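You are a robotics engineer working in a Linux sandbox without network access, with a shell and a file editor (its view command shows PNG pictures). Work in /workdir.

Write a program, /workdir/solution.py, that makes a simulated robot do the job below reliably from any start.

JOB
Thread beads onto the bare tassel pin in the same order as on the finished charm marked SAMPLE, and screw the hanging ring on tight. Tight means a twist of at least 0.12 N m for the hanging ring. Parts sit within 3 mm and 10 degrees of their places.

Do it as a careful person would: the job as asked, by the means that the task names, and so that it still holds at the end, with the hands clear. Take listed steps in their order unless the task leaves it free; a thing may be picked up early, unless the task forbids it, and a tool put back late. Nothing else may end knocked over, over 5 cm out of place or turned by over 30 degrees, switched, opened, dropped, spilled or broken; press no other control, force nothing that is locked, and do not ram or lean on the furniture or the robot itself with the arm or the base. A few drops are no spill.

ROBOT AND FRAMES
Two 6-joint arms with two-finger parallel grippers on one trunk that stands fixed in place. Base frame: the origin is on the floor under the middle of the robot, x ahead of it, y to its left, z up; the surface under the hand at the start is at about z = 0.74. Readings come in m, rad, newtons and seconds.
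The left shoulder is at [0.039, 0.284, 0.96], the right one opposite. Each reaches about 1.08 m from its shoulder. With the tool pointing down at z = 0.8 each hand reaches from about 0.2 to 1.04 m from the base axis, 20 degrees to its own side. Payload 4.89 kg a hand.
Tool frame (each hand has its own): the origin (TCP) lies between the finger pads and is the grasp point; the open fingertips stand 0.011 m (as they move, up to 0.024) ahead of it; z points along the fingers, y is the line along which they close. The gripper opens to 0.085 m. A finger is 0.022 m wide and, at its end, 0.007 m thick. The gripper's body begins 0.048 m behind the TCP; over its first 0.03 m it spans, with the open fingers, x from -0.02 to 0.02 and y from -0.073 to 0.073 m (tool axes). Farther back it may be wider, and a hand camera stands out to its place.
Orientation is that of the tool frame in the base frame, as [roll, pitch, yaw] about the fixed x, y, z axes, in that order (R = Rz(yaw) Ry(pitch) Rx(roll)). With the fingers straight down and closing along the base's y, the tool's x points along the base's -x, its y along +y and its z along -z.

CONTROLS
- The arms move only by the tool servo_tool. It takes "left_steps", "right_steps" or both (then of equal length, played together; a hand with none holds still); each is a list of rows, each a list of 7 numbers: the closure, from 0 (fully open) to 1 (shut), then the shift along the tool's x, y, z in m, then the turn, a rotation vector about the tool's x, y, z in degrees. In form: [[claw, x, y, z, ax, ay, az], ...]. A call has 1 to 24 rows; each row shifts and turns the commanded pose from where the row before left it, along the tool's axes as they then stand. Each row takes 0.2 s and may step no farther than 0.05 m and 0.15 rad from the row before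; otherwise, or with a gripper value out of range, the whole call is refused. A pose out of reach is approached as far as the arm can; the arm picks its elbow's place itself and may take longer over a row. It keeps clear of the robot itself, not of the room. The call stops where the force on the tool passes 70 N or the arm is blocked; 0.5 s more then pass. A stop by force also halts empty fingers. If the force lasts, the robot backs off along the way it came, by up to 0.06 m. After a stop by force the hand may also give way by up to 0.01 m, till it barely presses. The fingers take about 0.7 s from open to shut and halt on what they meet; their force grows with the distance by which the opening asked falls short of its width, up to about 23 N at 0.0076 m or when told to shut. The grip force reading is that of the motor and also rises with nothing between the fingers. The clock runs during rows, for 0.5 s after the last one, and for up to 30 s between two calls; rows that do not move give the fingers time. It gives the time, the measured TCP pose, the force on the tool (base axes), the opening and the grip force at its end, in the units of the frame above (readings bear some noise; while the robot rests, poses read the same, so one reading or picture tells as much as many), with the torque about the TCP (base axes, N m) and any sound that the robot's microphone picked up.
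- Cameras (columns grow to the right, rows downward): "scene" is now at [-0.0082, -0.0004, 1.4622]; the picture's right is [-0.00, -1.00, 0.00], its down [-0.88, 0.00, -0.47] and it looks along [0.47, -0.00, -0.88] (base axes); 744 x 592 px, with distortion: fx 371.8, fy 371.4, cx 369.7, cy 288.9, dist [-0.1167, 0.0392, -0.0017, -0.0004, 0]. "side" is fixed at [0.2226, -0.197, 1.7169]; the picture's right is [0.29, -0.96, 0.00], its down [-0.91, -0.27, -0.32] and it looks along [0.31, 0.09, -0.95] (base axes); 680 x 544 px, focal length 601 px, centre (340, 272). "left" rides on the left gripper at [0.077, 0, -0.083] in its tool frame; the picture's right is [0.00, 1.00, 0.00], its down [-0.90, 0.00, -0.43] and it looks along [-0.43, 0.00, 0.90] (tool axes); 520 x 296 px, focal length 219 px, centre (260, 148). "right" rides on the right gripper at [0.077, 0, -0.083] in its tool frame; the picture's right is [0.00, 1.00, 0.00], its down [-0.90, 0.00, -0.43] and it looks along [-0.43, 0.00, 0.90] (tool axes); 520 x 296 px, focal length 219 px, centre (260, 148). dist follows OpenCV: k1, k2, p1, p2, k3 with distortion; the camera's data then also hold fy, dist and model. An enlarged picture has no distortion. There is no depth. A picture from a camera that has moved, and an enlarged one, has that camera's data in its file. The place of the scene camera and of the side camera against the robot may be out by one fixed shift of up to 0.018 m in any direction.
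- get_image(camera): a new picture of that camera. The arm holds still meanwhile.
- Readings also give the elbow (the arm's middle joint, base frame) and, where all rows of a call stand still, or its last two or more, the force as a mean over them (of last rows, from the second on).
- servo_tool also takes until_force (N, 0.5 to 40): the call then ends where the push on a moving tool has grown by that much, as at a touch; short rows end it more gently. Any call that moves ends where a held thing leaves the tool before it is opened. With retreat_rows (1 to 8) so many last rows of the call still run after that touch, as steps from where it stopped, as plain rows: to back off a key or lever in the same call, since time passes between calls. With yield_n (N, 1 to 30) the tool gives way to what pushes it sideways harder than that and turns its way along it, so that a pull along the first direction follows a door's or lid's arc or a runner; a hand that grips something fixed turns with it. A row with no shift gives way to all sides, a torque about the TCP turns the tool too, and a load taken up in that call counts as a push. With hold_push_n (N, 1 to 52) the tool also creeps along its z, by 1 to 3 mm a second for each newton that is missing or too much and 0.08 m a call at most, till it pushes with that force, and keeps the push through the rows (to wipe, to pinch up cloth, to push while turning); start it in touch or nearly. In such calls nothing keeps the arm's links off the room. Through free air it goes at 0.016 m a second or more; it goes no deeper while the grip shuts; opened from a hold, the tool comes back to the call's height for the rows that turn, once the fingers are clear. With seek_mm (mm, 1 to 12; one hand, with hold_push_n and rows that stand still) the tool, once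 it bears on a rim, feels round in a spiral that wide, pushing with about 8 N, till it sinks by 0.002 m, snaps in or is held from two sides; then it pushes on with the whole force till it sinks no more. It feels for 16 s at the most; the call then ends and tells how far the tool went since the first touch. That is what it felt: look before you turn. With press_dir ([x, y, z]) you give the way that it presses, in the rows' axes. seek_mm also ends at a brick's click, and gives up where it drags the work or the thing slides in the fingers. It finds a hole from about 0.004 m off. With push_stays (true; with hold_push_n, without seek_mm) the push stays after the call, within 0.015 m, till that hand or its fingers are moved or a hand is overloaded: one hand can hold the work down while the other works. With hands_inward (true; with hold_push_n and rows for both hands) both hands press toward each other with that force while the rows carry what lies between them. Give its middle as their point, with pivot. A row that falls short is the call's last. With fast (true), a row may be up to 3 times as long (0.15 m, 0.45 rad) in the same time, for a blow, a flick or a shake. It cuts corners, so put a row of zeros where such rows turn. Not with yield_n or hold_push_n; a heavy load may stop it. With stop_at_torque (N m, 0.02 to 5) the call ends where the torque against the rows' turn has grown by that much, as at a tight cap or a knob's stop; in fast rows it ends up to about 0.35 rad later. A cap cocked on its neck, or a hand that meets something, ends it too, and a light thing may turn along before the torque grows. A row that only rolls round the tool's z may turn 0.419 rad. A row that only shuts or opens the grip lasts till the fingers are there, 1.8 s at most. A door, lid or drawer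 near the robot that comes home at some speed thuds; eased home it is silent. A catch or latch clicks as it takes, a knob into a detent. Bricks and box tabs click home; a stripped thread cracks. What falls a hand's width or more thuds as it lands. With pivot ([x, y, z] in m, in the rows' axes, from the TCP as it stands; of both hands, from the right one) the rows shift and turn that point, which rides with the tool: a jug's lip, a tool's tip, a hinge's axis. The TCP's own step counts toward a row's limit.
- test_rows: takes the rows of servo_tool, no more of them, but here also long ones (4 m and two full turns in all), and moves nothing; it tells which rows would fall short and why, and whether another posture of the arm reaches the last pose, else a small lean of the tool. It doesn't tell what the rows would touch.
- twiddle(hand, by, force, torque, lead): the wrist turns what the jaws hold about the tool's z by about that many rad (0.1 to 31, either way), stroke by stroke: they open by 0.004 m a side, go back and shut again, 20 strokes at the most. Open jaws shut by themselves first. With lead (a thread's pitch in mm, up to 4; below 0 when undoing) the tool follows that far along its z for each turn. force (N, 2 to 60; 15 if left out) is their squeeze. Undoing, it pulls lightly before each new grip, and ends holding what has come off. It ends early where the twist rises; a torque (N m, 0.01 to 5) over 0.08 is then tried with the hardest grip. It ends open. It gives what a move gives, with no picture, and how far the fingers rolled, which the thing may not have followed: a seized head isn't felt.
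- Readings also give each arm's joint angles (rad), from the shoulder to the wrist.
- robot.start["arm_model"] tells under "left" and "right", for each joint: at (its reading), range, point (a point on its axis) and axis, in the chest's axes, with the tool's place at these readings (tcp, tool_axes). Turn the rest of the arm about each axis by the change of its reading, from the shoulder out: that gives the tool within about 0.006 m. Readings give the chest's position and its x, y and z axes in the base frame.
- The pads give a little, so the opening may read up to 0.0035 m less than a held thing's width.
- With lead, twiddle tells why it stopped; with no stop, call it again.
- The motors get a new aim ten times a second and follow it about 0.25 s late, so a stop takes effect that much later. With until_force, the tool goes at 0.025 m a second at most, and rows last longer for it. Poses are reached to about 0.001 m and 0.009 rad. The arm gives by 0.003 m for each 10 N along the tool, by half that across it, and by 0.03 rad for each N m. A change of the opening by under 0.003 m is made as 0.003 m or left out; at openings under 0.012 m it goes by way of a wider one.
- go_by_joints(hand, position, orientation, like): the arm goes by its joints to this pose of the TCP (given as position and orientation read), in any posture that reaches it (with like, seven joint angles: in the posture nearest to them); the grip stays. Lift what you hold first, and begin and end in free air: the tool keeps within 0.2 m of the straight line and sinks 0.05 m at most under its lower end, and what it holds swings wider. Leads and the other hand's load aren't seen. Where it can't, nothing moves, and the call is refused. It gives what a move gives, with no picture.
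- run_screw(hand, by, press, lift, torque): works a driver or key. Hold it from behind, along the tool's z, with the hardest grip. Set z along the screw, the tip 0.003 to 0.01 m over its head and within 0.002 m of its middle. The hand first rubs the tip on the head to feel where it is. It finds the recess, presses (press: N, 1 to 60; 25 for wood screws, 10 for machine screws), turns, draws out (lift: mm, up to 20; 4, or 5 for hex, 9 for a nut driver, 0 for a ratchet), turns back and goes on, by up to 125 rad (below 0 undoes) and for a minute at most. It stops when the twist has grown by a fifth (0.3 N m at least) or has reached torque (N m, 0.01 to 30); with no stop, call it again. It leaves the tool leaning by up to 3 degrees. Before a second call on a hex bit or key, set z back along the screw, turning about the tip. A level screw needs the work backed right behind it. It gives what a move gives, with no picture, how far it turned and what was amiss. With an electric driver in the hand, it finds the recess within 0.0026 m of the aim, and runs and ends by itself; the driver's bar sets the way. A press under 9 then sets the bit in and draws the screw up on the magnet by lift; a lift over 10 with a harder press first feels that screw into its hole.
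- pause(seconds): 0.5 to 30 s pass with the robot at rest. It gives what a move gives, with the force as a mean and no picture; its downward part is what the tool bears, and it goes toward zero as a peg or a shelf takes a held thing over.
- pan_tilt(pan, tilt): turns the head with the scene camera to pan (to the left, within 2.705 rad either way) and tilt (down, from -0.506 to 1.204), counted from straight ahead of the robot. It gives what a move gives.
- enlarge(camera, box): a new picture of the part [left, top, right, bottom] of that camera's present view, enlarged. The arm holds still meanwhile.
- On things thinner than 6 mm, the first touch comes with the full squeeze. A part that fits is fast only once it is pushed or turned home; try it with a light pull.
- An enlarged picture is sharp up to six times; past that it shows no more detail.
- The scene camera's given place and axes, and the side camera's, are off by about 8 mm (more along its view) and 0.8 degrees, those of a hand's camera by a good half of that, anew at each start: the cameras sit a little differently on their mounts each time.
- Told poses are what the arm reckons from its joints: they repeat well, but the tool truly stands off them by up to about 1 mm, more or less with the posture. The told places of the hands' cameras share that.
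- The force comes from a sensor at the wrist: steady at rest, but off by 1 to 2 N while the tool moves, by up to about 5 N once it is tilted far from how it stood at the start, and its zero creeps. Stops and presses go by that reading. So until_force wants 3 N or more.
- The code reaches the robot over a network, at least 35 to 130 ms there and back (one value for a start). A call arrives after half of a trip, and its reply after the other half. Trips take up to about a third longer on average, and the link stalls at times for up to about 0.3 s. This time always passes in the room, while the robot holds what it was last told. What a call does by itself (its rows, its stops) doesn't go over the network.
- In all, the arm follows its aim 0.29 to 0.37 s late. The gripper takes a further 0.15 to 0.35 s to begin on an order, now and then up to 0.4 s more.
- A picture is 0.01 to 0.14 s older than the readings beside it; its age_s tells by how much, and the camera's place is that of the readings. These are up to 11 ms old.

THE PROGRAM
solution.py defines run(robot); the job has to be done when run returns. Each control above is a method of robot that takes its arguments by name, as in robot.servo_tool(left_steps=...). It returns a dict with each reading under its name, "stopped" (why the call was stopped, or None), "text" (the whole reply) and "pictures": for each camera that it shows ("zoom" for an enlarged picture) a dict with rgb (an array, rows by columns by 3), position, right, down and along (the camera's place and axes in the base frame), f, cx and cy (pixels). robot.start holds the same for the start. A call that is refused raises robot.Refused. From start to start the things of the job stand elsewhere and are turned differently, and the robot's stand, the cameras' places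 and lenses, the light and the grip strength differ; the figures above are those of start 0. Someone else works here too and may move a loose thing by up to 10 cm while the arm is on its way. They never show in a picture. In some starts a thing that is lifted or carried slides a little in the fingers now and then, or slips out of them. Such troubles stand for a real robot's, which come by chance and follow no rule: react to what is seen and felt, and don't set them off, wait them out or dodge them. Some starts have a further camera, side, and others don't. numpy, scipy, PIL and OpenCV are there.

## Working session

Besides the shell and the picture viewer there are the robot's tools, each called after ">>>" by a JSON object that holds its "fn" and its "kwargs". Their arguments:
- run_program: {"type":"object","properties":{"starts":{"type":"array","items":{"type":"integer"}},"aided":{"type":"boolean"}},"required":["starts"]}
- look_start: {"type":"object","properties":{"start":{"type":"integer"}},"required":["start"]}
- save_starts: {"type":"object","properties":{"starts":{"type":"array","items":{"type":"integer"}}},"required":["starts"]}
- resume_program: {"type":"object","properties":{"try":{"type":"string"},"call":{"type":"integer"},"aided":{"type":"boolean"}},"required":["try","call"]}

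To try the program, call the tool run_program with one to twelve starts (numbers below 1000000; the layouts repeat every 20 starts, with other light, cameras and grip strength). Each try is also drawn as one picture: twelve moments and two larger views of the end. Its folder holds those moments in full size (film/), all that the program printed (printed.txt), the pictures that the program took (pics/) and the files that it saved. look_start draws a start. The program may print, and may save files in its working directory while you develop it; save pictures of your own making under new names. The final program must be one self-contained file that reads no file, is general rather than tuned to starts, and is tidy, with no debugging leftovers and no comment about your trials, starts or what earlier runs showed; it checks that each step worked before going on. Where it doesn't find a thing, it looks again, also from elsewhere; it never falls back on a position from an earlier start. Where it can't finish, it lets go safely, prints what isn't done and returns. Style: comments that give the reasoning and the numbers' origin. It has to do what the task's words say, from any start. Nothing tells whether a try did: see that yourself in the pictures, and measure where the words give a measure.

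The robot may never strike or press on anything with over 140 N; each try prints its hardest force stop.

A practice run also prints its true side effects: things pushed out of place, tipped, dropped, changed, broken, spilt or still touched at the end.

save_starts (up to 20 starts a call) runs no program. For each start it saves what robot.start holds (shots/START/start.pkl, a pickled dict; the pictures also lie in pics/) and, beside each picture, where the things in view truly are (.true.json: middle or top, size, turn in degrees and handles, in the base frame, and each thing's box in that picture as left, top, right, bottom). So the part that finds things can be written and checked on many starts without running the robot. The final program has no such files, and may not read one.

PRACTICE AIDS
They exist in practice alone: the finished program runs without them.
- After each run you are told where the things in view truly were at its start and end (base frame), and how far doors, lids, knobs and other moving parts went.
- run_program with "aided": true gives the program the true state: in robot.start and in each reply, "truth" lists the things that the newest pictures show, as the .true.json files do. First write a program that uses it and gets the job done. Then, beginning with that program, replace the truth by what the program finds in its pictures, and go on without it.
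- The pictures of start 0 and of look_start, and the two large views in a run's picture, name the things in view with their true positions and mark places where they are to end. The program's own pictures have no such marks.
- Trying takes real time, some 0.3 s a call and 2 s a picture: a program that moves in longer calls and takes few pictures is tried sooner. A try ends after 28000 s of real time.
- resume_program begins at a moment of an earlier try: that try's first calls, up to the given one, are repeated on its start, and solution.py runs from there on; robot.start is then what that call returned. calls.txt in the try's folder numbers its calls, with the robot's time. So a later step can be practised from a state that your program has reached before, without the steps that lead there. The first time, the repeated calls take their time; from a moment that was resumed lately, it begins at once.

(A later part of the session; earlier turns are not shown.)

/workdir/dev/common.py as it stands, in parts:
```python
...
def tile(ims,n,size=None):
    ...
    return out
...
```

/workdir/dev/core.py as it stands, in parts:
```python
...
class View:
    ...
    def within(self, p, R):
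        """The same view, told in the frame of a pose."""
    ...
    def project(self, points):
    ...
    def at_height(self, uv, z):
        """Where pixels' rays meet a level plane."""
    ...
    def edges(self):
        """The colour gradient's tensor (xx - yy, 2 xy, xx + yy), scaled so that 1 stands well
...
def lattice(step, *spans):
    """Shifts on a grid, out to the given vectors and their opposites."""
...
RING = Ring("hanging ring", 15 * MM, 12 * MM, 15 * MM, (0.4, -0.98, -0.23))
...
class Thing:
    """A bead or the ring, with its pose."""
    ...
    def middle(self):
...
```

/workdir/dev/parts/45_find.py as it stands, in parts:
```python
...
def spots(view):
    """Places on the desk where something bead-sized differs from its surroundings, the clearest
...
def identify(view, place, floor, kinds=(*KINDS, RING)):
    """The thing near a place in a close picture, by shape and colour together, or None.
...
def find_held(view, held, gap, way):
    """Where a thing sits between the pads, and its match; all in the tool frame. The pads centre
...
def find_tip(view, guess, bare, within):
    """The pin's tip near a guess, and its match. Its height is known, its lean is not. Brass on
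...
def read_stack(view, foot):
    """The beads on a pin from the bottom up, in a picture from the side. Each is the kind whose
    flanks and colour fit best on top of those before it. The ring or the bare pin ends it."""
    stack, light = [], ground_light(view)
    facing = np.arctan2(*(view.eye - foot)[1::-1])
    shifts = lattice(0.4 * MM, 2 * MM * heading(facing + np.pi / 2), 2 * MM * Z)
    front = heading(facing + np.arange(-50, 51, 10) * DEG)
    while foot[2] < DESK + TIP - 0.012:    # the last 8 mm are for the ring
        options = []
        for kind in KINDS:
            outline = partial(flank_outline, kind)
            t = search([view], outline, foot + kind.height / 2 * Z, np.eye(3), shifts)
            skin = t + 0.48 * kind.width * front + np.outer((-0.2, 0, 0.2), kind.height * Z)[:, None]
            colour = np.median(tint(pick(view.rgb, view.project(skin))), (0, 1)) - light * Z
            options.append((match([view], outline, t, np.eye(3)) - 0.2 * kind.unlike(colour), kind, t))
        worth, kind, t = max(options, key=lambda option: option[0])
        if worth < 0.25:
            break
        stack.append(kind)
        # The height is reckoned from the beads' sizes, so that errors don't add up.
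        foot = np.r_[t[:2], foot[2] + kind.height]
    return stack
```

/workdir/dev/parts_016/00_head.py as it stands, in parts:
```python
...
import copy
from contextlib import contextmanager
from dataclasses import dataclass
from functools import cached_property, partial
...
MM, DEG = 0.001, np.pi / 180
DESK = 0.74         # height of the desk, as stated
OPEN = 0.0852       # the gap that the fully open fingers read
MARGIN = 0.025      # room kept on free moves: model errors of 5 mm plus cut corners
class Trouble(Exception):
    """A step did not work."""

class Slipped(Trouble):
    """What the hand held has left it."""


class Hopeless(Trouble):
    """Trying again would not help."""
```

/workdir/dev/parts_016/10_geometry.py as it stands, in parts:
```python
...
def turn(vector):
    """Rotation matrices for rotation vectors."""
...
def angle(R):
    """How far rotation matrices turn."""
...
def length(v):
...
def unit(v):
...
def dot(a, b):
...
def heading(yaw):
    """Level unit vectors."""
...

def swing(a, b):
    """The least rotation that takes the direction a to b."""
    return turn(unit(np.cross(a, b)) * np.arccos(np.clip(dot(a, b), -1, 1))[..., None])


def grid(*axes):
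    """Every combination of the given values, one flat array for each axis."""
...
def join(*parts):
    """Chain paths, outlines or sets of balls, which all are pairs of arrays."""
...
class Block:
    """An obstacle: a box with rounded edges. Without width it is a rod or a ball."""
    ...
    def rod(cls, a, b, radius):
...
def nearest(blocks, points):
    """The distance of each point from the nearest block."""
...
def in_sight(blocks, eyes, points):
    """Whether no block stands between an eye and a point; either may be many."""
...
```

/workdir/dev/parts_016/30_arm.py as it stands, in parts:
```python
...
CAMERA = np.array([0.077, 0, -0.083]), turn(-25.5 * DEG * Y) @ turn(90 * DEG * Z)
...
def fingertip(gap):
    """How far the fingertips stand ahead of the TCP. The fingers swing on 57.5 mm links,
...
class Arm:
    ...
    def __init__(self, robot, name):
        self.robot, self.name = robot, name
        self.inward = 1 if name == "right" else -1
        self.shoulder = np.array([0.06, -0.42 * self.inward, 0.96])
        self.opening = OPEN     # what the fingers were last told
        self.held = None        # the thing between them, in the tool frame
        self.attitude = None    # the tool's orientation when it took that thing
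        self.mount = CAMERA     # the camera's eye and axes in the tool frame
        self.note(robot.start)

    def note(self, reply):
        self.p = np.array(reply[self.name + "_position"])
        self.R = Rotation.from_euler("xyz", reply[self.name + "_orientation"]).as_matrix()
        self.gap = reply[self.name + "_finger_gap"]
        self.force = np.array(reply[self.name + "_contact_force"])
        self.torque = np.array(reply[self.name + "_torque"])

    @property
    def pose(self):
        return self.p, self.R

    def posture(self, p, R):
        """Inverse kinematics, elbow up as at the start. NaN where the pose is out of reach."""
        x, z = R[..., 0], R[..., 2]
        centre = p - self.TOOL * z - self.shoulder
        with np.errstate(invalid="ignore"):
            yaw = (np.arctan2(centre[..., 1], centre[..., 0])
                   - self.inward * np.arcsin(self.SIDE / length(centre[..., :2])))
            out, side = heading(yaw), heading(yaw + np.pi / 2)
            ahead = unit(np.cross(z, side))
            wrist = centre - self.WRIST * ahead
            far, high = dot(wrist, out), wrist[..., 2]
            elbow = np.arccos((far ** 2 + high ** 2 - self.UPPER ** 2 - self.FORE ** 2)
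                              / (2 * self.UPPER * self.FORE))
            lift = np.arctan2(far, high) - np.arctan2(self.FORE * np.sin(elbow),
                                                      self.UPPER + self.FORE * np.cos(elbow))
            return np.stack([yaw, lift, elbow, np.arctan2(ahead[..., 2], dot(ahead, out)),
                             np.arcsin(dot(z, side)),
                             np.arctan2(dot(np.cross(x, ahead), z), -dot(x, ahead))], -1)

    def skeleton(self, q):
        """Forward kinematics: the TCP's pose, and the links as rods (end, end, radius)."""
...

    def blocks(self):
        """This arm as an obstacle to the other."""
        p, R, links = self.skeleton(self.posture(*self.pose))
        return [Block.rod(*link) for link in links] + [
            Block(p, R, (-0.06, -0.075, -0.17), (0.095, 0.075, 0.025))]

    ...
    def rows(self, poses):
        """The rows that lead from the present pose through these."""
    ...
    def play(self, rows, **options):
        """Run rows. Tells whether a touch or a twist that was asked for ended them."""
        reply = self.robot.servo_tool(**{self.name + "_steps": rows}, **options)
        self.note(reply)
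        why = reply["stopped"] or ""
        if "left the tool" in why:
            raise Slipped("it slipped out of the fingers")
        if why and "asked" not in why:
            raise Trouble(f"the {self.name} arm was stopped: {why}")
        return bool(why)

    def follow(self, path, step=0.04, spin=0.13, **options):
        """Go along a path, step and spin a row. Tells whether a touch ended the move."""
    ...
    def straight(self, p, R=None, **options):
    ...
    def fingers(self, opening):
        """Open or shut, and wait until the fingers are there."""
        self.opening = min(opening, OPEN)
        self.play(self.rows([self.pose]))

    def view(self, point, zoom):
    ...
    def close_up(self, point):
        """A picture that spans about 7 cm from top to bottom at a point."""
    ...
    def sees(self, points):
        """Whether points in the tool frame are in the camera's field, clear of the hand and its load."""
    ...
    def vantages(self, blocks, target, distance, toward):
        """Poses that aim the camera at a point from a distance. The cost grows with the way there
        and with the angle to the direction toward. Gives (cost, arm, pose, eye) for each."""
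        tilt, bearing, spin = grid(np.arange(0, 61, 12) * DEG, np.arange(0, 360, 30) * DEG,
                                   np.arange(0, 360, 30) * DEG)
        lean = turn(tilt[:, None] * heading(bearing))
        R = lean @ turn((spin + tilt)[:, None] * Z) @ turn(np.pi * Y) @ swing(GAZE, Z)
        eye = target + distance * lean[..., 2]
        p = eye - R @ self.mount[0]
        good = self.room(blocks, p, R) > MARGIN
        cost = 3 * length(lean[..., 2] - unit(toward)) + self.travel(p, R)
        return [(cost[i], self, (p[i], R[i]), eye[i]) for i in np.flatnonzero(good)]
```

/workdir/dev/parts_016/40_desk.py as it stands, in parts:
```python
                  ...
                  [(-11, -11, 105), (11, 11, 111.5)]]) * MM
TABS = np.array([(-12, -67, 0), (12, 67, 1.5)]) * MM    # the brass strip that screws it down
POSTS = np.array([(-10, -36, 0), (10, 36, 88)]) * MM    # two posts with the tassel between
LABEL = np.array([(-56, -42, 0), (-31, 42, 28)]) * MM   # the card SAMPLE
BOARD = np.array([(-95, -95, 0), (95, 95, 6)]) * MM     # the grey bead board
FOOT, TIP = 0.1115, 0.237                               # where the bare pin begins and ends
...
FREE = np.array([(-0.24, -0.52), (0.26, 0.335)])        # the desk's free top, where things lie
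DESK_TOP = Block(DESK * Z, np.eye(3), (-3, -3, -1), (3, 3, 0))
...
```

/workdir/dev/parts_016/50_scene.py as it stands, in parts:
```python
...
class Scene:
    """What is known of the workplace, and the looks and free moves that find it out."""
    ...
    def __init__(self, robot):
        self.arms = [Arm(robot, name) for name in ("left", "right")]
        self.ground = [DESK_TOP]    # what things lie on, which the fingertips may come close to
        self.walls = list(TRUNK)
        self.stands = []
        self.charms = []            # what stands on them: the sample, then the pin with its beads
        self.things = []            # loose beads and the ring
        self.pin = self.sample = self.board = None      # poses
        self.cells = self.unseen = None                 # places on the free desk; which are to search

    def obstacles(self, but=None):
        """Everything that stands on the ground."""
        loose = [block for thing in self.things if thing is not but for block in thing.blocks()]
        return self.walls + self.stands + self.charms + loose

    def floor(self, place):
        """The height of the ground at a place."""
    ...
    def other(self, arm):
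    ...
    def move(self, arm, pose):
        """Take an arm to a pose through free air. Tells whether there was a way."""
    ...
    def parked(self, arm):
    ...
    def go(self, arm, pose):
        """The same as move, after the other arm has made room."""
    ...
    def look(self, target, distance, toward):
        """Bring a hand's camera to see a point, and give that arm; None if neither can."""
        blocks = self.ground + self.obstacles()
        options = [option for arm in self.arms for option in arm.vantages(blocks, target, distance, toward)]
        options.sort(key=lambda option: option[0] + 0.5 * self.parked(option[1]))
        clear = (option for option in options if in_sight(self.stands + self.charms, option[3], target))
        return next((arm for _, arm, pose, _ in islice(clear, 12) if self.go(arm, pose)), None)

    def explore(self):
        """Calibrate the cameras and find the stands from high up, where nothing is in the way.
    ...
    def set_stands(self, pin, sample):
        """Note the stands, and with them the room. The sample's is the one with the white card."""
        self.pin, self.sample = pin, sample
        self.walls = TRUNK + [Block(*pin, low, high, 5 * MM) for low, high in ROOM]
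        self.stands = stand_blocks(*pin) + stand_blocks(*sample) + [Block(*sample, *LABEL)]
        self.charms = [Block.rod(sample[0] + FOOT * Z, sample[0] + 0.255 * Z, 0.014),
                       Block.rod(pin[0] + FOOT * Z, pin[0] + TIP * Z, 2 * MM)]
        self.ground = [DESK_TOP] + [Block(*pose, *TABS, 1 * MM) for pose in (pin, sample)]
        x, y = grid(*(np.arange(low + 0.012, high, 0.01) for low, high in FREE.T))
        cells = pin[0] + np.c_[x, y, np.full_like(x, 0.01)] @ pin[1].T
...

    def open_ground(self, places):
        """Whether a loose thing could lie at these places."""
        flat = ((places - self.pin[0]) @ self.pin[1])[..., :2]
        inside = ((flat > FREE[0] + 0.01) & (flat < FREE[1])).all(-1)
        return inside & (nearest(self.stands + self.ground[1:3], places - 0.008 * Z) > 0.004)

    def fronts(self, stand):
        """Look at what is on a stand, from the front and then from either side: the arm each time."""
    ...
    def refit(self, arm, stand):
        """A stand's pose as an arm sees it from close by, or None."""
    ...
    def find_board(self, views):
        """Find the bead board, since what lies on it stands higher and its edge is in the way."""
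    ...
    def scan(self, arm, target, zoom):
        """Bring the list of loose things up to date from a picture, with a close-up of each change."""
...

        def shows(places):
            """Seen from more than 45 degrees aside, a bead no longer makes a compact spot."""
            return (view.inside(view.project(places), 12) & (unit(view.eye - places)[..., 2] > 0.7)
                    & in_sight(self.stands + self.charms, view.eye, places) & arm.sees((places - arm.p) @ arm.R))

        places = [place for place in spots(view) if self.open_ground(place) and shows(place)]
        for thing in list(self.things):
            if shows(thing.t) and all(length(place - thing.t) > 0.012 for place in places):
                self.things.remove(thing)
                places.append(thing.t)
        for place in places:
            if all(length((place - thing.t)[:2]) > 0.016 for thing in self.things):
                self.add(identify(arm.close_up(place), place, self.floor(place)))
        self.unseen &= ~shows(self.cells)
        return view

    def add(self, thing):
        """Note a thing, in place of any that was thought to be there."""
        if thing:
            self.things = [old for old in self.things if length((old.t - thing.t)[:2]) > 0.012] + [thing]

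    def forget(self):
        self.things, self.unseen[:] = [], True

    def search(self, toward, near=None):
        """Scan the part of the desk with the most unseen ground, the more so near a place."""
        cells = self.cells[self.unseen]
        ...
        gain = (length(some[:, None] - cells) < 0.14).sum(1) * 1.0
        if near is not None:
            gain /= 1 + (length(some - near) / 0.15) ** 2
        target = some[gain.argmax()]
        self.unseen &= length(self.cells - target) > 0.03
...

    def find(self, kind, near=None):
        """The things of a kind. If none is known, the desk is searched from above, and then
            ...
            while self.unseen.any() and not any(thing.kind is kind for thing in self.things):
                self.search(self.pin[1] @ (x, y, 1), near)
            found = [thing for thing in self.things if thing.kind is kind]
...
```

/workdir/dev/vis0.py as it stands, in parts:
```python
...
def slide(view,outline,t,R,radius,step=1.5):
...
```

```bash
cd /workdir; python - <<'E'
def sub(f,pairs):
    s=open(f).read()
    for a,b in pairs:
        assert s.count(a)==1,(f,a,s.count(a))
        s=s.replace(a,b)
    open(f,'w').write(s)

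sub('dev/parts/00_head.py',[
('from contextlib import contextmanager\n','from collections import Counter\n'),
('''class Slipped(Trouble):
    """What the hand held has left it."""


''',''),
])
sub('dev/parts/10_geometry.py',[
('''def swing(a, b):''','''def bearing(v):
    """The yaw of a vector."""
    return np.arctan2(v[..., 1], v[..., 0])


def swing(a, b):'''),
])
sub('dev/parts/30_arm.py',[
('''        self.held = None        # the thing between them, in the tool frame
        self.attitude = None    # the tool's orientation when it took that thing
''','''        self.held = None        # the thing between them, in the tool frame
        self.grip = None        # how that thing was taken
'''),
('''            yaw = (np.arctan2(centre[..., 1], centre[..., 0])
                   - self.inward * np.arcsin(self.SIDE / length(centre[..., :2])))
''','''            yaw = bearing(centre) - self.inward * np.arcsin(self.SIDE / length(centre[..., :2]))
'''),
('''    def blocks(self):
        """This arm as an obstacle to the other."""
        p, R, links = self.skeleton(self.posture(*self.pose))
''','''    def blocks(self, q=None):
        """This arm as an obstacle to the other: in a posture, or else as it stands."""
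        p, R, links = self.skeleton(self.posture(*self.pose) if q is None else q)
'''),
('''        if "left the tool" in why:
            raise Slipped("it slipped out of the fingers")
''',''),
('''        self.opening = min(opening, OPEN)
        self.play(self.rows([self.pose]))
''','''        if abs(self.gap - opening) > 1.5 * MM:
            self.opening = opening
            self.play(self.rows([self.pose]))
'''),
('''        tilt, bearing, spin = grid(np.arange(0, 61, 12) * DEG, np.arange(0, 360, 30) * DEG,
                                   np.arange(0, 360, 30) * DEG)
        lean = turn(tilt[:, None] * heading(bearing))
''','''        tilt, yaw, spin = grid(np.arange(0, 61, 12) * DEG, np.arange(0, 360, 30) * DEG, np.arange(0, 360, 30) * DEG)
        lean = turn(tilt[:, None] * heading(yaw))
'''),
('''        good = self.room(blocks, p, R) > MARGIN
''','''        good = (self.room(blocks, p, R, load=self.held) > MARGIN) & ((tilt > 0) | (yaw == 0))
'''),
])
sub('dev/parts/40_desk.py',[
('''TABS = np.array([(-12, -67, 0), (12, 67, 1.5)]) * MM    # the brass strip that screws it down
''','''TABS = np.array([(-12, -67, 0), (12, 67, 1.5)]) * MM    # the brass strip that screws it down
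SCREWS = np.array([(-4, -61, 0), (4, 61, 4)]) * MM      # the heads of its screws
'''),
])
sub('dev/parts/45_find.py',[
('''    facing = np.arctan2(*(view.eye - foot)[1::-1])
''','''    facing = bearing(view.eye - foot)
'''),
])
sub('dev/parts/50_scene.py',[
('''        options = [option for arm in self.arms for option in arm.vantages(blocks, target, distance, toward)]
''','''        options = [option for arm in self.arms
                   for option in arm.vantages(blocks + self.other(arm).blocks(self.PARK), target, distance, toward)]
'''),
('''        self.ground = [DESK_TOP] + [Block(*pose, *TABS, 1 * MM) for pose in (pin, sample)]
''','''        self.tabs = [Block(*pose, *box, 1 * MM) for pose in (pin, sample) for box in (TABS, SCREWS)]
        self.ground = [DESK_TOP] + self.tabs
'''),
('''        self.stands = []
''','''        self.stands, self.tabs = [], []
'''),
('''        inside = ((flat > FREE[0] + 0.01) & (flat < FREE[1])).all(-1)
        return inside & (nearest(self.stands + self.ground[1:3], places - 0.008 * Z) > 0.004)
''','''        inside = ((flat > FREE[0] + 0.01) & (flat < FREE[1] - 0.012)).all(-1)
        return inside & (nearest(self.stands + self.tabs, places - 0.008 * Z) > 0.004)
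'''),
('''        places = [place for place in spots(view) if self.open_ground(place) and shows(place)]
        for thing in list(self.things):
            if shows(thing.t) and all(length(place - thing.t) > 0.012 for place in places):
                self.things.remove(thing)
                places.append(thing.t)
        for place in places:
            if all(length((place - thing.t)[:2]) > 0.016 for thing in self.things):
                self.add(identify(arm.close_up(place), place, self.floor(place)))
        self.unseen &= ~shows(self.cells)
        return view

    def add(self, thing):
        """Note a thing, in place of any that was thought to be there."""
        if thing:
            self.things = [old for old in self.things if length((old.t - thing.t)[:2]) > 0.012] + [thing]

    def forget(self):
        self.things, self.unseen[:] = [], True

    def search(self, toward, near=None):
''','''        def spot(thing):
            return view.at_height(view.project(thing.middle), DESK + 0.01)

        places = [place for place in spots(view) if self.open_ground(place) and shows(place)]
        for thing in list(self.things):
            if shows(thing.middle) and all(length(place - spot(thing)) > 0.012 for place in places):
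                self.examine(arm, thing.middle)
        for place in places:
            if all(length(place - spot(thing)) > 0.016 for thing in self.things):
                self.examine(arm, place)
        self.unseen &= ~shows(self.cells)
        return view

    def examine(self, arm, place):
        """Note what a close-up shows at a place, and give it. A thing found well off that place
        is believed only if it is found again."""
        for _ in range(2):
            self.remove(place)
            view = arm.close_up(place)
            thing = identify(view, place, self.floor(place))
            if thing is None or length(view.project(thing.middle) - view.project(place)) < 30:  # 7 mm
                break
            place = thing.middle
        if thing:
            self.remove(thing.middle)
            self.things.append(thing)
        return thing

    def remove(self, place):
        self.things = [thing for thing in self.things if length((thing.middle - place)[:2]) > 0.012]

    def doubt(self, place):
        """Something went missing near a place, so the search starts over from there."""
        self.lost, self.unseen[:] = place * (1, 1, 0) + DESK * Z, True

    def forget(self):
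        self.things, self.unseen[:] = [], True

    def search(self, toward):
'''),
('''        """Scan the part of the desk with the most unseen ground, the more so near a place."""''',
 '''        """Scan the part of the desk with the most unseen ground, the more so near a loss."""'''),
('''        if near is not None:
            gain /= 1 + (length(some - near) / 0.15) ** 2
''','''        if self.lost is not None:
            gain /= 1 + (length(some - self.lost) / 0.15) ** 2
'''),
('''    def find(self, kind, near=None):''','''    def find(self, kind):'''),
('''(x, y, 1), near)''','''(x, y, 1))'''),
('''        self.pin = self.sample = self.board = None      # poses
''','''        self.lost = None            # where one of them last went missing
        self.pin = self.sample = self.board = None      # poses
'''),
('''                    & in_sight(self.stands + self.charms, view.eye, places) & arm.sees((places - arm.p) @ arm.R))
''','''                    & in_sight(self.fixtures, view.eye, places) & arm.sees((places - arm.p) @ arm.R))
'''),
('''    def obstacles(self, but=None):
        """Everything that stands on the ground."""
        loose = [block for thing in self.things if thing is not but for block in thing.blocks()]
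        return self.walls + self.stands + self.charms + loose
''','''    @property
    def fixtures(self):
        return self.walls + self.stands + self.charms

    def obstacles(self, but=None):
        """Everything that stands on the ground."""
        return self.fixtures + [block for thing in self.things if thing is not but for block in thing.blocks()]
'''),
])
E
cat > dev/parts/60_grips.py <<'E'


# ---------------------------------------------------------------- choosing a grip

APPROACH = 0.045    # the fingers stop this far before a thing for a last look
TOUCH = 4           # N that count as a touch; the moving sensor is off by up to 2 N


@dataclass(eq=False)
class Grip:
    """A way to take a thing."""
    thing: Thing
    arm: Arm
    pose: tuple
    width: float    # of the thing where the pads meet it
    opening: float  # of the fingers before that
    cost: float

    def like(self, other):
        (p, R), (q, S) = self.pose, other.pose
        return self.arm is other.arm and length(p - q) < 0.012 and angle(R.T @ S) < 22 * DEG


def pinches(thing):
    """Where fingers that close level can take a thing: a point, the width there, the best yaw
    of the line of closing, and by how many degrees that may be off."""
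    kind, (_, flat, axis) = thing.kind, thing.R.T
    upright, across = abs(axis[2]) > 0.99, bearing(axis) + np.pi / 2
    if kind is RING:    # by the cap with the loop's flat along the pads, or lying by the loop's rim
        return [(thing.t, kind.width, bearing(flat), 15) if upright else (thing.t + kind.RISE * axis, kind.SPAN, across, 5)]
    if upright:
        return [(thing.t, kind.width, 0, 90)]
    if abs(axis[2]) > 0.5:
        return [(thing.t, kind.width, across, 15)]
    return [(thing.t, kind.width, across, 5), (thing.t, kind.height, bearing(axis), 5)]


def placings(point, width, opening, yaw, pitch, ground):
    """Tool poses for closing on a point, and how far that lies inside the pads' edges.

    The tool may lean about the line of closing. It goes as deep as the ground lets it, which
    for a leaning tool and a flat bead leaves just the pads' lower corner."""
    y = heading(yaw)
    z = turn(pitch[:, None] * y) @ -Z
    R = np.stack([np.cross(y, z), y, z], -1)
    aside, depth = grid(np.array([0, -3, 3, -6, 6, -8, 8]) * MM, np.array([8, 6, 4.9, 4.2, 3.4, 3, 2.5, 2]) * MM)
    p = point - np.c_[aside, 0 * aside, fingertip(width) - depth] @ R.swapaxes(1, 2)
    out = np.array([width, opening, opening + 15 * MM]) / 2
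    tips = np.stack(grid(np.linspace(-0.011, 0.011, 9), np.r_[out, -out], [fingertip(width)]), -1)
    clear = nearest(ground, p[:, :, None] + (tips @ R.swapaxes(1, 2))[:, None]).min(2) > 0.9 * MM
    hold = clear * (np.minimum(depth, 0.011 - np.abs(aside)) - 0.01 * np.abs(aside))
    best, some = hold.argmax(1), clear.any(1)
    return p[np.arange(len(p)), best][some], R[some], hold.max(1)[some]


def grips(scene, arm, thing, step, spread):
    """The grips that an arm can make on a thing, every step degrees, with the fingers opened by
    spread more than its width.

    Each term of their cost is about 1 where it starts to matter: little room, a lean, a slight
    hold, a camera that would see the thing edge-on and so misjudge where it is over the pin,
    and a long way."""
    obstacles = scene.obstacles(but=thing)
    for point, width, best, slack in pinches(thing):
        off, pitch = grid(np.arange(0, 360, step), np.arange(-60, 61, min(step, 10)) * DEG)
        keep = np.abs((off + 90) % 180 - 90) <= slack
        p, R, hold = placings(point, width, width + spread, best + off[keep] * DEG, pitch[keep], scene.ground)
        room = np.min([arm.room(obstacles, *backed((p, R), distance), width + spread)
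                       for distance in np.linspace(0, APPROACH, 5)], 0)
        able = (room > 2 * MM) & (arm.room(scene.ground, p, R, width) > 0.5 * MM)
        lean = np.arccos(np.clip(-R[:, 2, 2], -1, 1))
        sight = np.arccos(np.abs(unit(p + R @ CAMERA[0] - thing.t) @ thing.R[:, 2]))
        cost = (np.maximum(0.012 - room, 0) / 0.004 + lean / (20 * DEG) + np.maximum(0.004 - hold, 0) / 0.002
                + np.maximum(sight - 55 * DEG, 0) / (10 * DEG) + 0.4 * arm.travel(p, R) + 0.4 * scene.parked(arm))
        for i in np.flatnonzero(able):
            yield Grip(thing, arm, (p[i], R[i]), width, width + spread, cost[i])


def in_hand(thing, p, R):
    """A thing in the frame of a tool pose. A bead may go on either way up, so the end that
    faces the camera is called its top."""
    t, S = (thing.t - p) @ R, R.T @ thing.R
    if thing.kind is not RING and dot(S[:, 2], CAMERA[0] - t) < 0:
        S = S @ turn(np.pi * X)
    return Thing(thing.kind, t, S)


def all_round(R):
    """An orientation turned about the vertical, clockwise in steps of 15 degrees."""
    return turn(np.outer(np.arange(0, 360, 15) * DEG, -Z)) @ R


def uprights(held):
    """The tool orientations that hold a thing upright."""
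    return all_round(turn(np.pi * Y) @ swing(held.R[:, 2], -Z))


def backed(pose, distance=APPROACH):
    """A tool pose drawn back along its fingers."""
    p, R = pose
    return p - distance * R[..., 2], R
E
cat > dev/parts/70_job.py <<'E'


# ---------------------------------------------------------------- the job

HOVER = 0.028       # a bead this far over the tip doesn't hide it from the camera
SEAT = 3.4 * MM     # the ring comes to rest on the thread this far below the tip
PITCH = 1 * MM      # of the thread
TIGHT = 0.2         # N m aimed at: well over the 0.12 asked for, and the sensor's noise is 0.01


class Job:
    def __init__(self, robot):
        self.scene = Scene(robot)
        self.mishaps = Trouble, robot.Refused
        self.order = None       # the sample's beads from the bottom up
        self.count = 0          # how many of them are on the pin
        self.tip = None         # the pin's tip; the pin is loose in its socket, so it wanders
        self.loop = None        # the yaw of the ring's flat side, once the ring is on the pin
        self.turned = 0         # how far it has been screwed, in rad
        self.tight = False
        self.failed = []        # grips that did not work

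    # ------------------------------------------------------------ the whole

    def do(self):
        """Look round, then take one step after another. After a mishap the hands are emptied
        and the job goes on from wherever it then stands."""
        views = self.scene.explore()
        self.study_pin()
        self.study_sample()
        self.scene.find_board(views)
        tries = Counter()
        while self.undone():
            tries[len(self.undone())] += 1
            if max(tries.values()) > 10:
                raise Hopeless("ten tries at one step have failed")
            try:
                self.let_go()
                if self.count < len(self.order):
                    self.thread_bead()
                elif self.loop is None:
                    self.seat_ring()
                else:
                    self.screw()
            except Hopeless:
                raise
            except self.mishaps as mishap:
                print(f"Trying again: {mishap}.")

    def undone(self):
        if self.order is None:
            return ["reading the sample", "threading the beads", "screwing on the ring"]
        return ([f"threading the {kind.name} bead" for kind in self.order[self.count:]]
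                + ["putting the ring on"] * (self.loop is None) + ["screwing the ring tight"] * (not self.tight))

    # ------------------------------------------------------------ the stands

    def study_pin(self):
        scene = self.scene
        for arm in scene.fronts(scene.pin):
            pose = scene.refit(arm, scene.pin)
            if pose:
                self.tip, score = find_tip(arm.close_up(pose[0] + TIP * Z), pose[0] + TIP * Z, TIP - FOOT, 0.006)
                if score > 0.5:
                    return scene.set_stands(pose, scene.sample)
        raise Trouble("the bare pin was not found on its stand")

    def readings(self, stand):
        """The beads on a stand, as read from one side after another, with its pose as seen."""
        for arm in self.scene.fronts(stand):
            pose = self.scene.refit(arm, stand)
            if pose:
                yield read_stack(arm.view(pose[0] + 0.18 * Z, 2.5), pose[0] + FOOT * Z), pose

    def study_sample(self):
        """Read the order. It is believed when two sides agree and the beads fill the pin."""
        earlier = []
        for stack, pose in self.readings(self.scene.sample):
            if stack in earlier and FOOT + sum(kind.height for kind in stack) > TIP - 0.012:
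                self.order = stack
                print("The sample, from the bottom:", ", ".join(kind.name for kind in stack))
                return self.scene.set_stands(self.scene.pin, pose)
            earlier.append(stack)
        raise Trouble("the sample could not be read")

    def recount(self):
        """Read the pin from the side. A reading that differs from the count needs a second one."""
        earlier = [self.order[:self.count]]
        for stack, _ in self.readings(self.scene.pin):
            if stack in earlier and stack == self.order[:len(stack)]:
                return self.set_count(len(stack))
            earlier.append(stack)
        raise Hopeless("the beads on the pin do not match the sample")

    @property
    def top(self):
        """The height on which the next bead comes to rest."""
        return DESK + FOOT + sum(kind.height for kind in self.order[:self.count])

    def set_count(self, count):
        """Note how many beads are on the pin, and shape that obstacle to suit."""
        self.count, foot = count, np.r_[self.tip[:2], DESK + FOOT]
        charm = [Block.rod(foot, self.tip, 2 * MM)]
        for kind in self.order[:count]:
            charm.append(Block(foot, np.eye(3), (-kind.width / 2, -kind.width / 2, 0),
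                               (kind.width / 2, kind.width / 2, kind.height)))
            foot = foot + kind.height * Z
        if self.loop is not None:
            charm += Thing(RING, self.tip + (RING.height / 2 - SEAT) * Z, np.eye(3)).blocks()
        self.scene.charms[1:] = charm

    # ------------------------------------------------------------ picking up

    def pin_turns(self, arm, held, opening):
        """The orientations in which an arm can put a held thing on the pin, the best first."""
        if abs(held.R[1, 2]) > 0.5:     # the pads cover its hole
            return []
        R, scene = uprights(held), self.scene
        p = self.tip + held.kind.height / 2 * Z - R @ held.t
        blocks = scene.walls + scene.stands + scene.charms[:1]
        room = np.min([arm.room(blocks, p + rise * Z, R, opening) for rise in (-0.01, HOVER)], 0)
        cost = arm.travel(p, R) + np.maximum(0.04 - room, 0) / 0.01
        return [R[i] for i in np.argsort(cost) if room[i] > 0.01]

    def plans(self, things, arms, like=None):
        """Grips on one of some things, the best first. Where room is short, a finer search with
        narrower fingers follows. Last come grips that don't lead to the pin; they serve to move
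        the thing to a better place."""
        detours, leads = [], {}
        for step, spread in ((15, 12 * MM), (5, 7 * MM)):
            options = [grip for thing in things for arm in arms for grip in grips(self.scene, arm, thing, step, spread)
                       if like is None or grip.like(like)]
            for grip in sorted(options, key=lambda grip: grip.cost + 2 * sum(map(grip.like, self.failed))):
                held = in_hand(grip.thing, *grip.pose)
                key = grip.arm, *held.t.round(3), *held.R[:, 2].round(2)    # many grips hold it alike
                if key not in leads:
                    leads[key] = bool(self.pin_turns(grip.arm, held, grip.opening))
                if leads[key]:
                    yield grip
                else:
                    detours.append(grip)
        yield from detours

    def reach_for(self, kind):
        """Bring an open hand just before a thing of a kind, and settle the grip by a close look.
        The thing may have been moved meanwhile, and so may its neighbours."""
        scene = self.scene
        things = scene.find(kind)
        for _ in range(3):
            for plan in islice(self.plans(things, scene.arms), 30):
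                plan.arm.fingers(plan.opening)
                if scene.go(plan.arm, backed(plan.pose)):
                    break
            else:
                scene.forget()
                raise Trouble(f"the {kind.name} can't be reached")
            place = plan.thing.middle
            scene.scan(plan.arm, place, 1)
            seen = scene.examine(plan.arm, place)
            if not seen or seen.kind is not kind:
                self.failed.append(plan)    # so that the next look comes from another side
                scene.doubt(place)
                raise Trouble(f"the {kind.name} was not seen where it had been")
            things = [seen]
            for grip in self.plans(things, [plan.arm], plan):
                return grip
        raise Trouble(f"no steady grip was found for the {kind.name}")

    def pick_up(self, kind):
        """Lift a thing of a kind, and give the arm that holds it."""
        grip = self.reach_for(kind)
        arm = grip.arm
        arm.fingers(grip.opening)
        arm.straight(*backed(grip.pose))
        if not arm.straight(*backed(grip.pose, 0.008), step=0.005, until_force=TOUCH):
            arm.straight(*grip.pose, step=0.002, until_force=TOUCH)
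        there = length(arm.p - grip.pose[0]) < 0.0025
        if there:
            arm.fingers(0)
            arm.held, arm.grip = in_hand(grip.thing, *arm.pose), grip
        # The pads give, so the gap reads up to 3.5 mm less than the width.
        if not (there and -0.004 < arm.gap - grip.width < 0.002 and self.inspect(arm, np.cross(arm.R[:, 1], Z))):
            self.failed.append(grip)
            arm.held = None
            arm.fingers(grip.opening)
            arm.straight(*backed(grip.pose), step=0.01)
            raise Trouble(f"the fingers {'got no proper hold of' if there else 'touched something before'} the {kind.name}")
        self.scene.things.remove(grip.thing)
        arm.straight(arm.p + 0.004 * Z, step=0.004)
        arm.straight(backed(grip.pose)[0] + 0.004 * Z, step=0.008)
        return arm

    @staticmethod
    def inspect(arm, way):
        """See where the held thing sits in the fingers, given the way in which it may have slid.
        Tells whether it was made out; true fits match 0.5 or better."""
        view = arm.view(arm.p + arm.R @ arm.held.middle, 2 if arm.held.kind is RING else 3)
        held, score = find_held(view.within(*arm.pose), arm.held, arm.gap, way @ arm.R)
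        if score > 0.4:
            arm.held = held
        return score > 0.4

    # ------------------------------------------------------------ putting down

    def let_go(self):
        """Empty the hands after a mishap. What slipped out over the pin may have fallen onto it."""
        for arm in self.scene.arms:
            if not arm.held:
                continue
            held, at_pin = arm.held, length((arm.p + arm.R @ arm.held.t - self.tip)[:2]) < 0.012
            arm.fingers(0)
            if arm.gap < (6 if at_pin else 2) * MM:     # they have shut on the pin or on nothing
                arm.held = None
                arm.fingers(arm.grip.opening)
                self.scene.doubt(arm.p)
            if at_pin:
                arm.straight(arm.p + max(HOVER + self.entered(arm, held), 0) * Z, step=0.01)
            if arm.held:
                self.failed.append(arm.grip)
                self.set_down(arm)
            elif at_pin and held.kind is RING:
                self.loop = bearing(arm.R @ held.R[:, 1])    # the fingers will feel whether it is there
                self.set_count(self.count)
            elif at_pin:
                self.recount()

    def set_down(self, arm):
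        """Put the held thing on free desk before the pin: upright, or else as it was found."""
        scene, held, opening = self.scene, arm.held, arm.grip.opening
        free = nearest(scene.obstacles() + scene.ground[1:], scene.cells)
        cost = length(scene.cells - scene.pin[0] + 0.12 * scene.pin[1][:, 0]) + 10 * np.maximum(0.05 - free, 0)
        for R in (uprights(held), all_round(arm.grip.pose[1])):
            height = 2 * MM - (held.kind.cloud @ (R[0] @ held.R)[2]).min()
            for place in scene.cells[np.argsort(cost + 0.1 * scene.unseen)[:300:8]]:
                p = np.r_[place[:2], DESK + height] - R @ held.t
                able = (arm.room(scene.obstacles(), p, R, opening, held) > 0.015) & (arm.room(scene.ground, p, R) > 0)
                best = np.argmin(np.where(able, arm.travel(p, R), np.inf))
                if not able[best] or not scene.go(arm, (p[best] + 0.07 * Z, R[best])):
                    continue
                scene.scan(arm, place, 1)
                if arm.room(scene.obstacles(), p, R, opening, held)[best] > 0.015:
                    arm.straight(p[best] - 0.006 * Z, step=0.002, until_force=TOUCH)
                    scene.things.append(Thing(held.kind, arm.p + arm.R @ held.t, arm.R @ held.R))
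                    arm.held = None
                    arm.fingers(opening)
                    return arm.straight(arm.p + APPROACH * Z, step=0.01)
        raise Hopeless(f"there is no place to put down the {held.kind.name}")

    # ------------------------------------------------------------ threading

    def sight_pin(self, arm, attempt):
        """Carry the held thing over the pin, or as far beside it as it takes to see the tip at a
        slant. The same camera then measures both, so that its own errors cancel. Each attempt
        comes from another side. Tells whether the tip was seen."""
        shifts = lattice(0.01, 0.08 * X, 0.08 * Y)
        shifts = shifts[np.argsort(length(shifts))]
        turns = self.pin_turns(arm, arm.held, arm.grip.opening)[::3]
        for R in turns[attempt:] + turns[:attempt]:
            p = self.tip + (HOVER + arm.held.kind.height / 2) * Z + shifts - R @ arm.held.t
            good = arm.sees((self.tip - p) @ R) & (unit(p + R @ CAMERA[0] - self.tip)[:, 2] < np.cos(20 * DEG))
            if good.any() and self.scene.go(arm, (p[good.argmax()], R)):
                tip, score = find_tip(arm.view(self.tip, 5), self.tip, self.tip[2] - self.top, 0.006)
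                if score > 0.4:
                    self.tip = tip
                    self.set_count(self.count)
                    return True
        return False

    def over_tip(self, arm, height):
        """The pose that holds the thing upright with its underside at a height over the tip."""
        R = swing(arm.R @ arm.held.R[:, 2], Z) @ arm.R
        return self.tip + (height + arm.held.kind.height / 2) * Z - R @ arm.held.t, R

    def line_up(self, arm):
        """Hold the thing over the tip. It may slide in the fingers at any time, so the last word
        goes to a picture taken there. Tells whether that agreed with what was thought."""
        for _ in range(4):
            before = arm.held
            if not self.scene.move(arm, self.over_tip(arm, 0.014)) or not self.inspect(arm, Z):
                return False
            if length(arm.held.t - before.t) < 1 * MM and arm.held.R[:, 2] @ before.R[:, 2] > np.cos(4 * DEG):
                return True
        return False

    def entered(self, arm, held):
        """How far a held thing's underside is below the tip."""
        return self.tip[2] - (arm.p + arm.R @ held.t)[2] + held.kind.height / 2

    def put_on(self, arm, enough):
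        """Lower the held thing by 8 mm over the tip, or till it meets something. If that comes
        before it has gone on far enough, lift it and measure afresh."""
        for attempt in range(4):
            if not (self.sight_pin(arm, attempt) and self.line_up(arm)):
                continue
            arm.straight(*self.over_tip(arm, -0.008), step=0.0015, until_force=TOUCH)
            entered = self.entered(arm, arm.held)
            if entered > enough:
                return
            # The picture told the ray on which the thing lies; the touch tells where on that ray.
            ray = arm.held.t - arm.mount[0]
            if (arm.R @ unit(ray))[2] < -0.5:
                arm.held.t = arm.held.t + ray / (arm.R @ ray)[2] * np.clip(entered, -0.006, 0.006)
            arm.straight(arm.p + HOVER * Z, step=0.01)
        raise Trouble(f"the {arm.held.kind.name} could not be put over the tip as it was held")

    def release(self, arm):
        """Leave the held thing on the pin, and rise clear of it."""
        above = arm.p + (0.035 + self.entered(arm, arm.held)) * Z
        arm.held = None
        arm.fingers(arm.grip.opening)
        arm.straight(above, step=0.015)

    def thread_bead(self):
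        """Put on the next bead, and lead it down as far as the hand can go before letting it slide."""
        scene, kind, before = self.scene, self.order[self.count], self.count
        arm = self.pick_up(kind)
        self.put_on(arm, 0.005)
        down = arm.p - np.outer(np.arange(0, self.tip[2] - self.top - self.entered(arm, arm.held) - MM, MM), Z)
        turns = np.broadcast_to(arm.R, (len(down), 3, 3))
        room = np.min([arm.room(scene.obstacles(), down, turns, gap) for gap in (arm.gap, arm.grip.opening)], 0)
        clear = np.r_[room[1:] > 1.5 * MM, False].argmin()
        if clear:
            arm.straight(down[clear], step=0.005, until_force=TOUCH)
        self.release(arm)

        place = np.r_[self.tip[:2], self.top + kind.height / 2]
        seen = identify(arm.close_up(place), place, self.top, [kind])
        self.set_count(before + 1)
        if not seen or length(seen.t - place) > 0.004:
            self.recount()
        if self.count <= before:
            scene.doubt(self.tip)
            raise Trouble(f"the {kind.name} did not stay on the pin")

    # ------------------------------------------------------------ the ring

    def seat_ring(self):
        """Check the beads once more, and set the ring on the tip, where it stays by itself."""
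        self.recount()
        if self.count == len(self.order):
            arm = self.pick_up(RING)
            self.put_on(arm, SEAT / 2)
            self.loop = bearing(arm.R @ arm.held.R[:, 1])
            self.release(arm)
            self.set_count(self.count)

    def screw(self):
        """Turn the ring home by half turns. It is held by the flat of its loop, as its cap would
        slip at 0.12 N m; the fingertips reach 7 mm below the loop's middle."""
        scene, opening = self.scene, RING.SPAN + 12 * MM
        hub = self.tip + (RING.height / 2 - SEAT + RING.RISE - 7 * MM + fingertip(2 * RING.WIRE)) * Z
        travel = self.tip[2] - SEAT - self.top
        arm, start = self.screw_start(hub, opening)

        def roll():
            """The hand's clockwise turn from the start, from -45 to 315 degrees."""
            return (bearing(start[:, 1]) - bearing(arm.R[:, 1]) + np.pi / 4) % (2 * np.pi) - np.pi / 4

        def twist(goal, holding, **options):
            """Turn the hand about the pin; with the ring in it, it follows the thread down."""
            rolls = np.linspace(roll(), goal, 60)
            sunk = np.minimum((self.turned + holding * (rolls - rolls[0])) / (2 * np.pi) * PITCH, travel)
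            stopped = arm.follow((hub - np.outer(sunk, Z), turn(np.outer(rolls, -Z)) @ start), spin=0.135, **options)
            if holding:
                self.turned, self.loop = self.turned + roll() - rolls[0], bearing(arm.R[:, 1])
            return stopped

        arm.straight(arm.p, turn((bearing(start[:, 1]) - self.loop) % np.pi * -Z) @ start)
        try:
            if arm.straight(hub, step=0.004, until_force=TOUCH):
                raise Trouble("the fingers touched something before the ring's loop")
            while True:
                zero = arm.torque[2]
                arm.fingers(0)
                if arm.gap < RING.WIRE:
                    self.loop, self.turned = None, 0
                    scene.doubt(self.tip)
                    raise Trouble("the ring is not on the pin")
                # The stop comes late, so it is set low and the rest is done by small steps.
                if twist(max(np.pi, roll() + 5 * DEG), True, stop_at_torque=0.06):
                    while roll() < 215 * DEG and arm.torque[2] - zero < TIGHT:
                        twist(roll() + 3 * DEG, True)
                sunk = self.turned / (2 * np.pi) * PITCH
                if arm.torque[2] - zero >= TIGHT or sunk > 2 * travel:
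                    break
                arm.fingers(opening)
                twist(roll() - np.pi, False)
            print(f"The ring took {sunk / PITCH:.1f} turns, and a twist of {arm.torque[2] - zero:.2f} N m.")
            if not 0.6 * travel < sunk < 2 * travel:
                raise Hopeless("the ring has not come down tight on the beads")
            self.tight = True
        finally:
            arm.fingers(opening)
            arm.straight(hub + APPROACH * Z, step=0.01)

    def screw_start(self, hub, opening):
        """Bring a hand over the ring, pointing down and free to turn on by 225 degrees. Gives the
        arm and its orientation."""
        scene, R = self.scene, all_round(turn(np.pi * Y))
        for arm in sorted(scene.arms, key=scene.parked):
            blocks = scene.walls + scene.stands + scene.charms[:1]
            room = np.min([arm.room(blocks, np.tile(hub + rise * Z, (len(R), 1)), R, opening) for rise in (0, APPROACH)], 0)
            room = np.min([np.roll(room, -steps) for steps in range(16)], 0)
            for best in np.argsort(arm.travel(hub, R) - 100 * np.minimum(room, 0.03)):
                if room[best] > 0.005:
                    arm.fingers(opening)
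                    if scene.go(arm, (hub + APPROACH * Z, R[best])):
                        return arm, R[best]
        raise Trouble("neither hand can turn the ring")


def run(robot):
    job = Job(robot)
    for step in (job.do, job.let_go, *(partial(job.scene.park, arm) for arm in job.scene.arms)):
        try:
            step()
        except job.mishaps as mishap:
            print(f"Stopped: {mishap}.")
    print("Not done: " + "; ".join(job.undone()) + "." if job.undone() else "Done.")
E
python dev/build.py && python -c "import sys; sys.path.insert(0,'dev'); import core"; cat dev/rec.py | head -60; cat dev/t_why.py
```

```text
"""dev helpers for runs"""
import sys; sys.path.insert(0,'/workdir/dev')
from core import *
import pickle
np.set_printoptions(precision=4,suppress=True,linewidth=200)
LOG=[]
def keep(tag,v,arm=None,**kw):
    LOG.append(dict(tag=tag,rgb=cv2.imencode('.png',v.rgb)[1].ravel(),f=v.f,cx=v.centre[0]+.5,cy=v.centre[1]+.5,eye=v.eye,axes=v.axes,
      hand=arm and arm.name,p=arm and arm.p,R=arm and arm.R,gap=arm and arm.gap,**kw)); return v
def dump(name='log.pkl'): pickle.dump(LOG,open(name,'wb'))
def undump(name):
    L=pickle.load(open(name,'rb'))
    for q in L:
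        if 'rgb' in q: q['rgb']=cv2.imdecode(q['rgb'],1)
    return L
def true_frames(T):
    pin=[t for t in T if t['name']=='tassel pin'][0]; sm=[t for t in T if t['name']=='finished charm'][0]
    d=np.array(sm['centre'])-pin['centre']; yaw=np.degrees(np.arctan2(d[1],d[0])-np.arctan2(.17,.06))
    R=turn(round(yaw/5)*5*DEG*Z)
    return (np.array([*pin['centre'][:2],DESK]),R),(np.array([*sm['centre'][:2],DESK]),R)
def draw(view,outline,t,R,k=2,im=None,col=(255,255,0)):
    if im is None: im=cv2.resize(view.rgb[:,:,::-1],None,fx=k,fy=k,interpolation=cv2.INTER_CUBIC)
    for u in view.trace(outline,t,R)[1]: cv2.circle(im,tuple(np.round(((u+.5)*k-.5)*16).astype(int)),12,col,-1,cv2.LINE_AA,4)
    return im
import sys; sys.path.insert(0,'/workdir/dev')
from t_plan import *
s,name=int(sys.argv[1]),sys.argv[2]
job,T=world(s); sc=job.scene
th=[t for t in sc.things if t.kind.name.startswith(name)][0]
for k in job.order[:job.order.index(th.kind)] if th.kind is not RING else job.order:
    sc.things.remove([t for t in sc.things if t.kind is k][0])
print('pin',sc.pin[0],'in desk frame',(th.t-sc.pin[0])@sc.pin[1])
p,R,hold=grips(th,sc.ground); print(len(p))
for arm in sc.arms:
    q=arm.posture(p,R); ok=((q>arm.LOW+.04)&(q<arm.HIGH-.04)).all(-1); print(arm.name,'ik',ok.sum())
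    if not ok.any(): continue
    w=th.kind.width
    groups=dict(ground=sc.ground,**{f'w{i}':[b] for i,b in enumerate(sc.walls)},stands=sc.stands,charms=sc.charms,loose=[b for t in sc.things if t is not th for b in t.blocks()])
    rooms={k:np.min([arm.room(b,*backed((p,R),d),w+SPREAD*(k!='ground')) for d in (0,APPROACH)],0) for k,b in groups.items()}
    tot=np.min(list(rooms.values()),0)
    for i in np.argsort(-tot)[:8]:
        print('  lean',round(np.degrees(np.arccos(-R[i,2,2]))),'hold',round(hold[i]*1e3,1),q[i].round(2),{k:round(v[i]*1e3) for k,v in rooms.items() if v[i]<.012})
```

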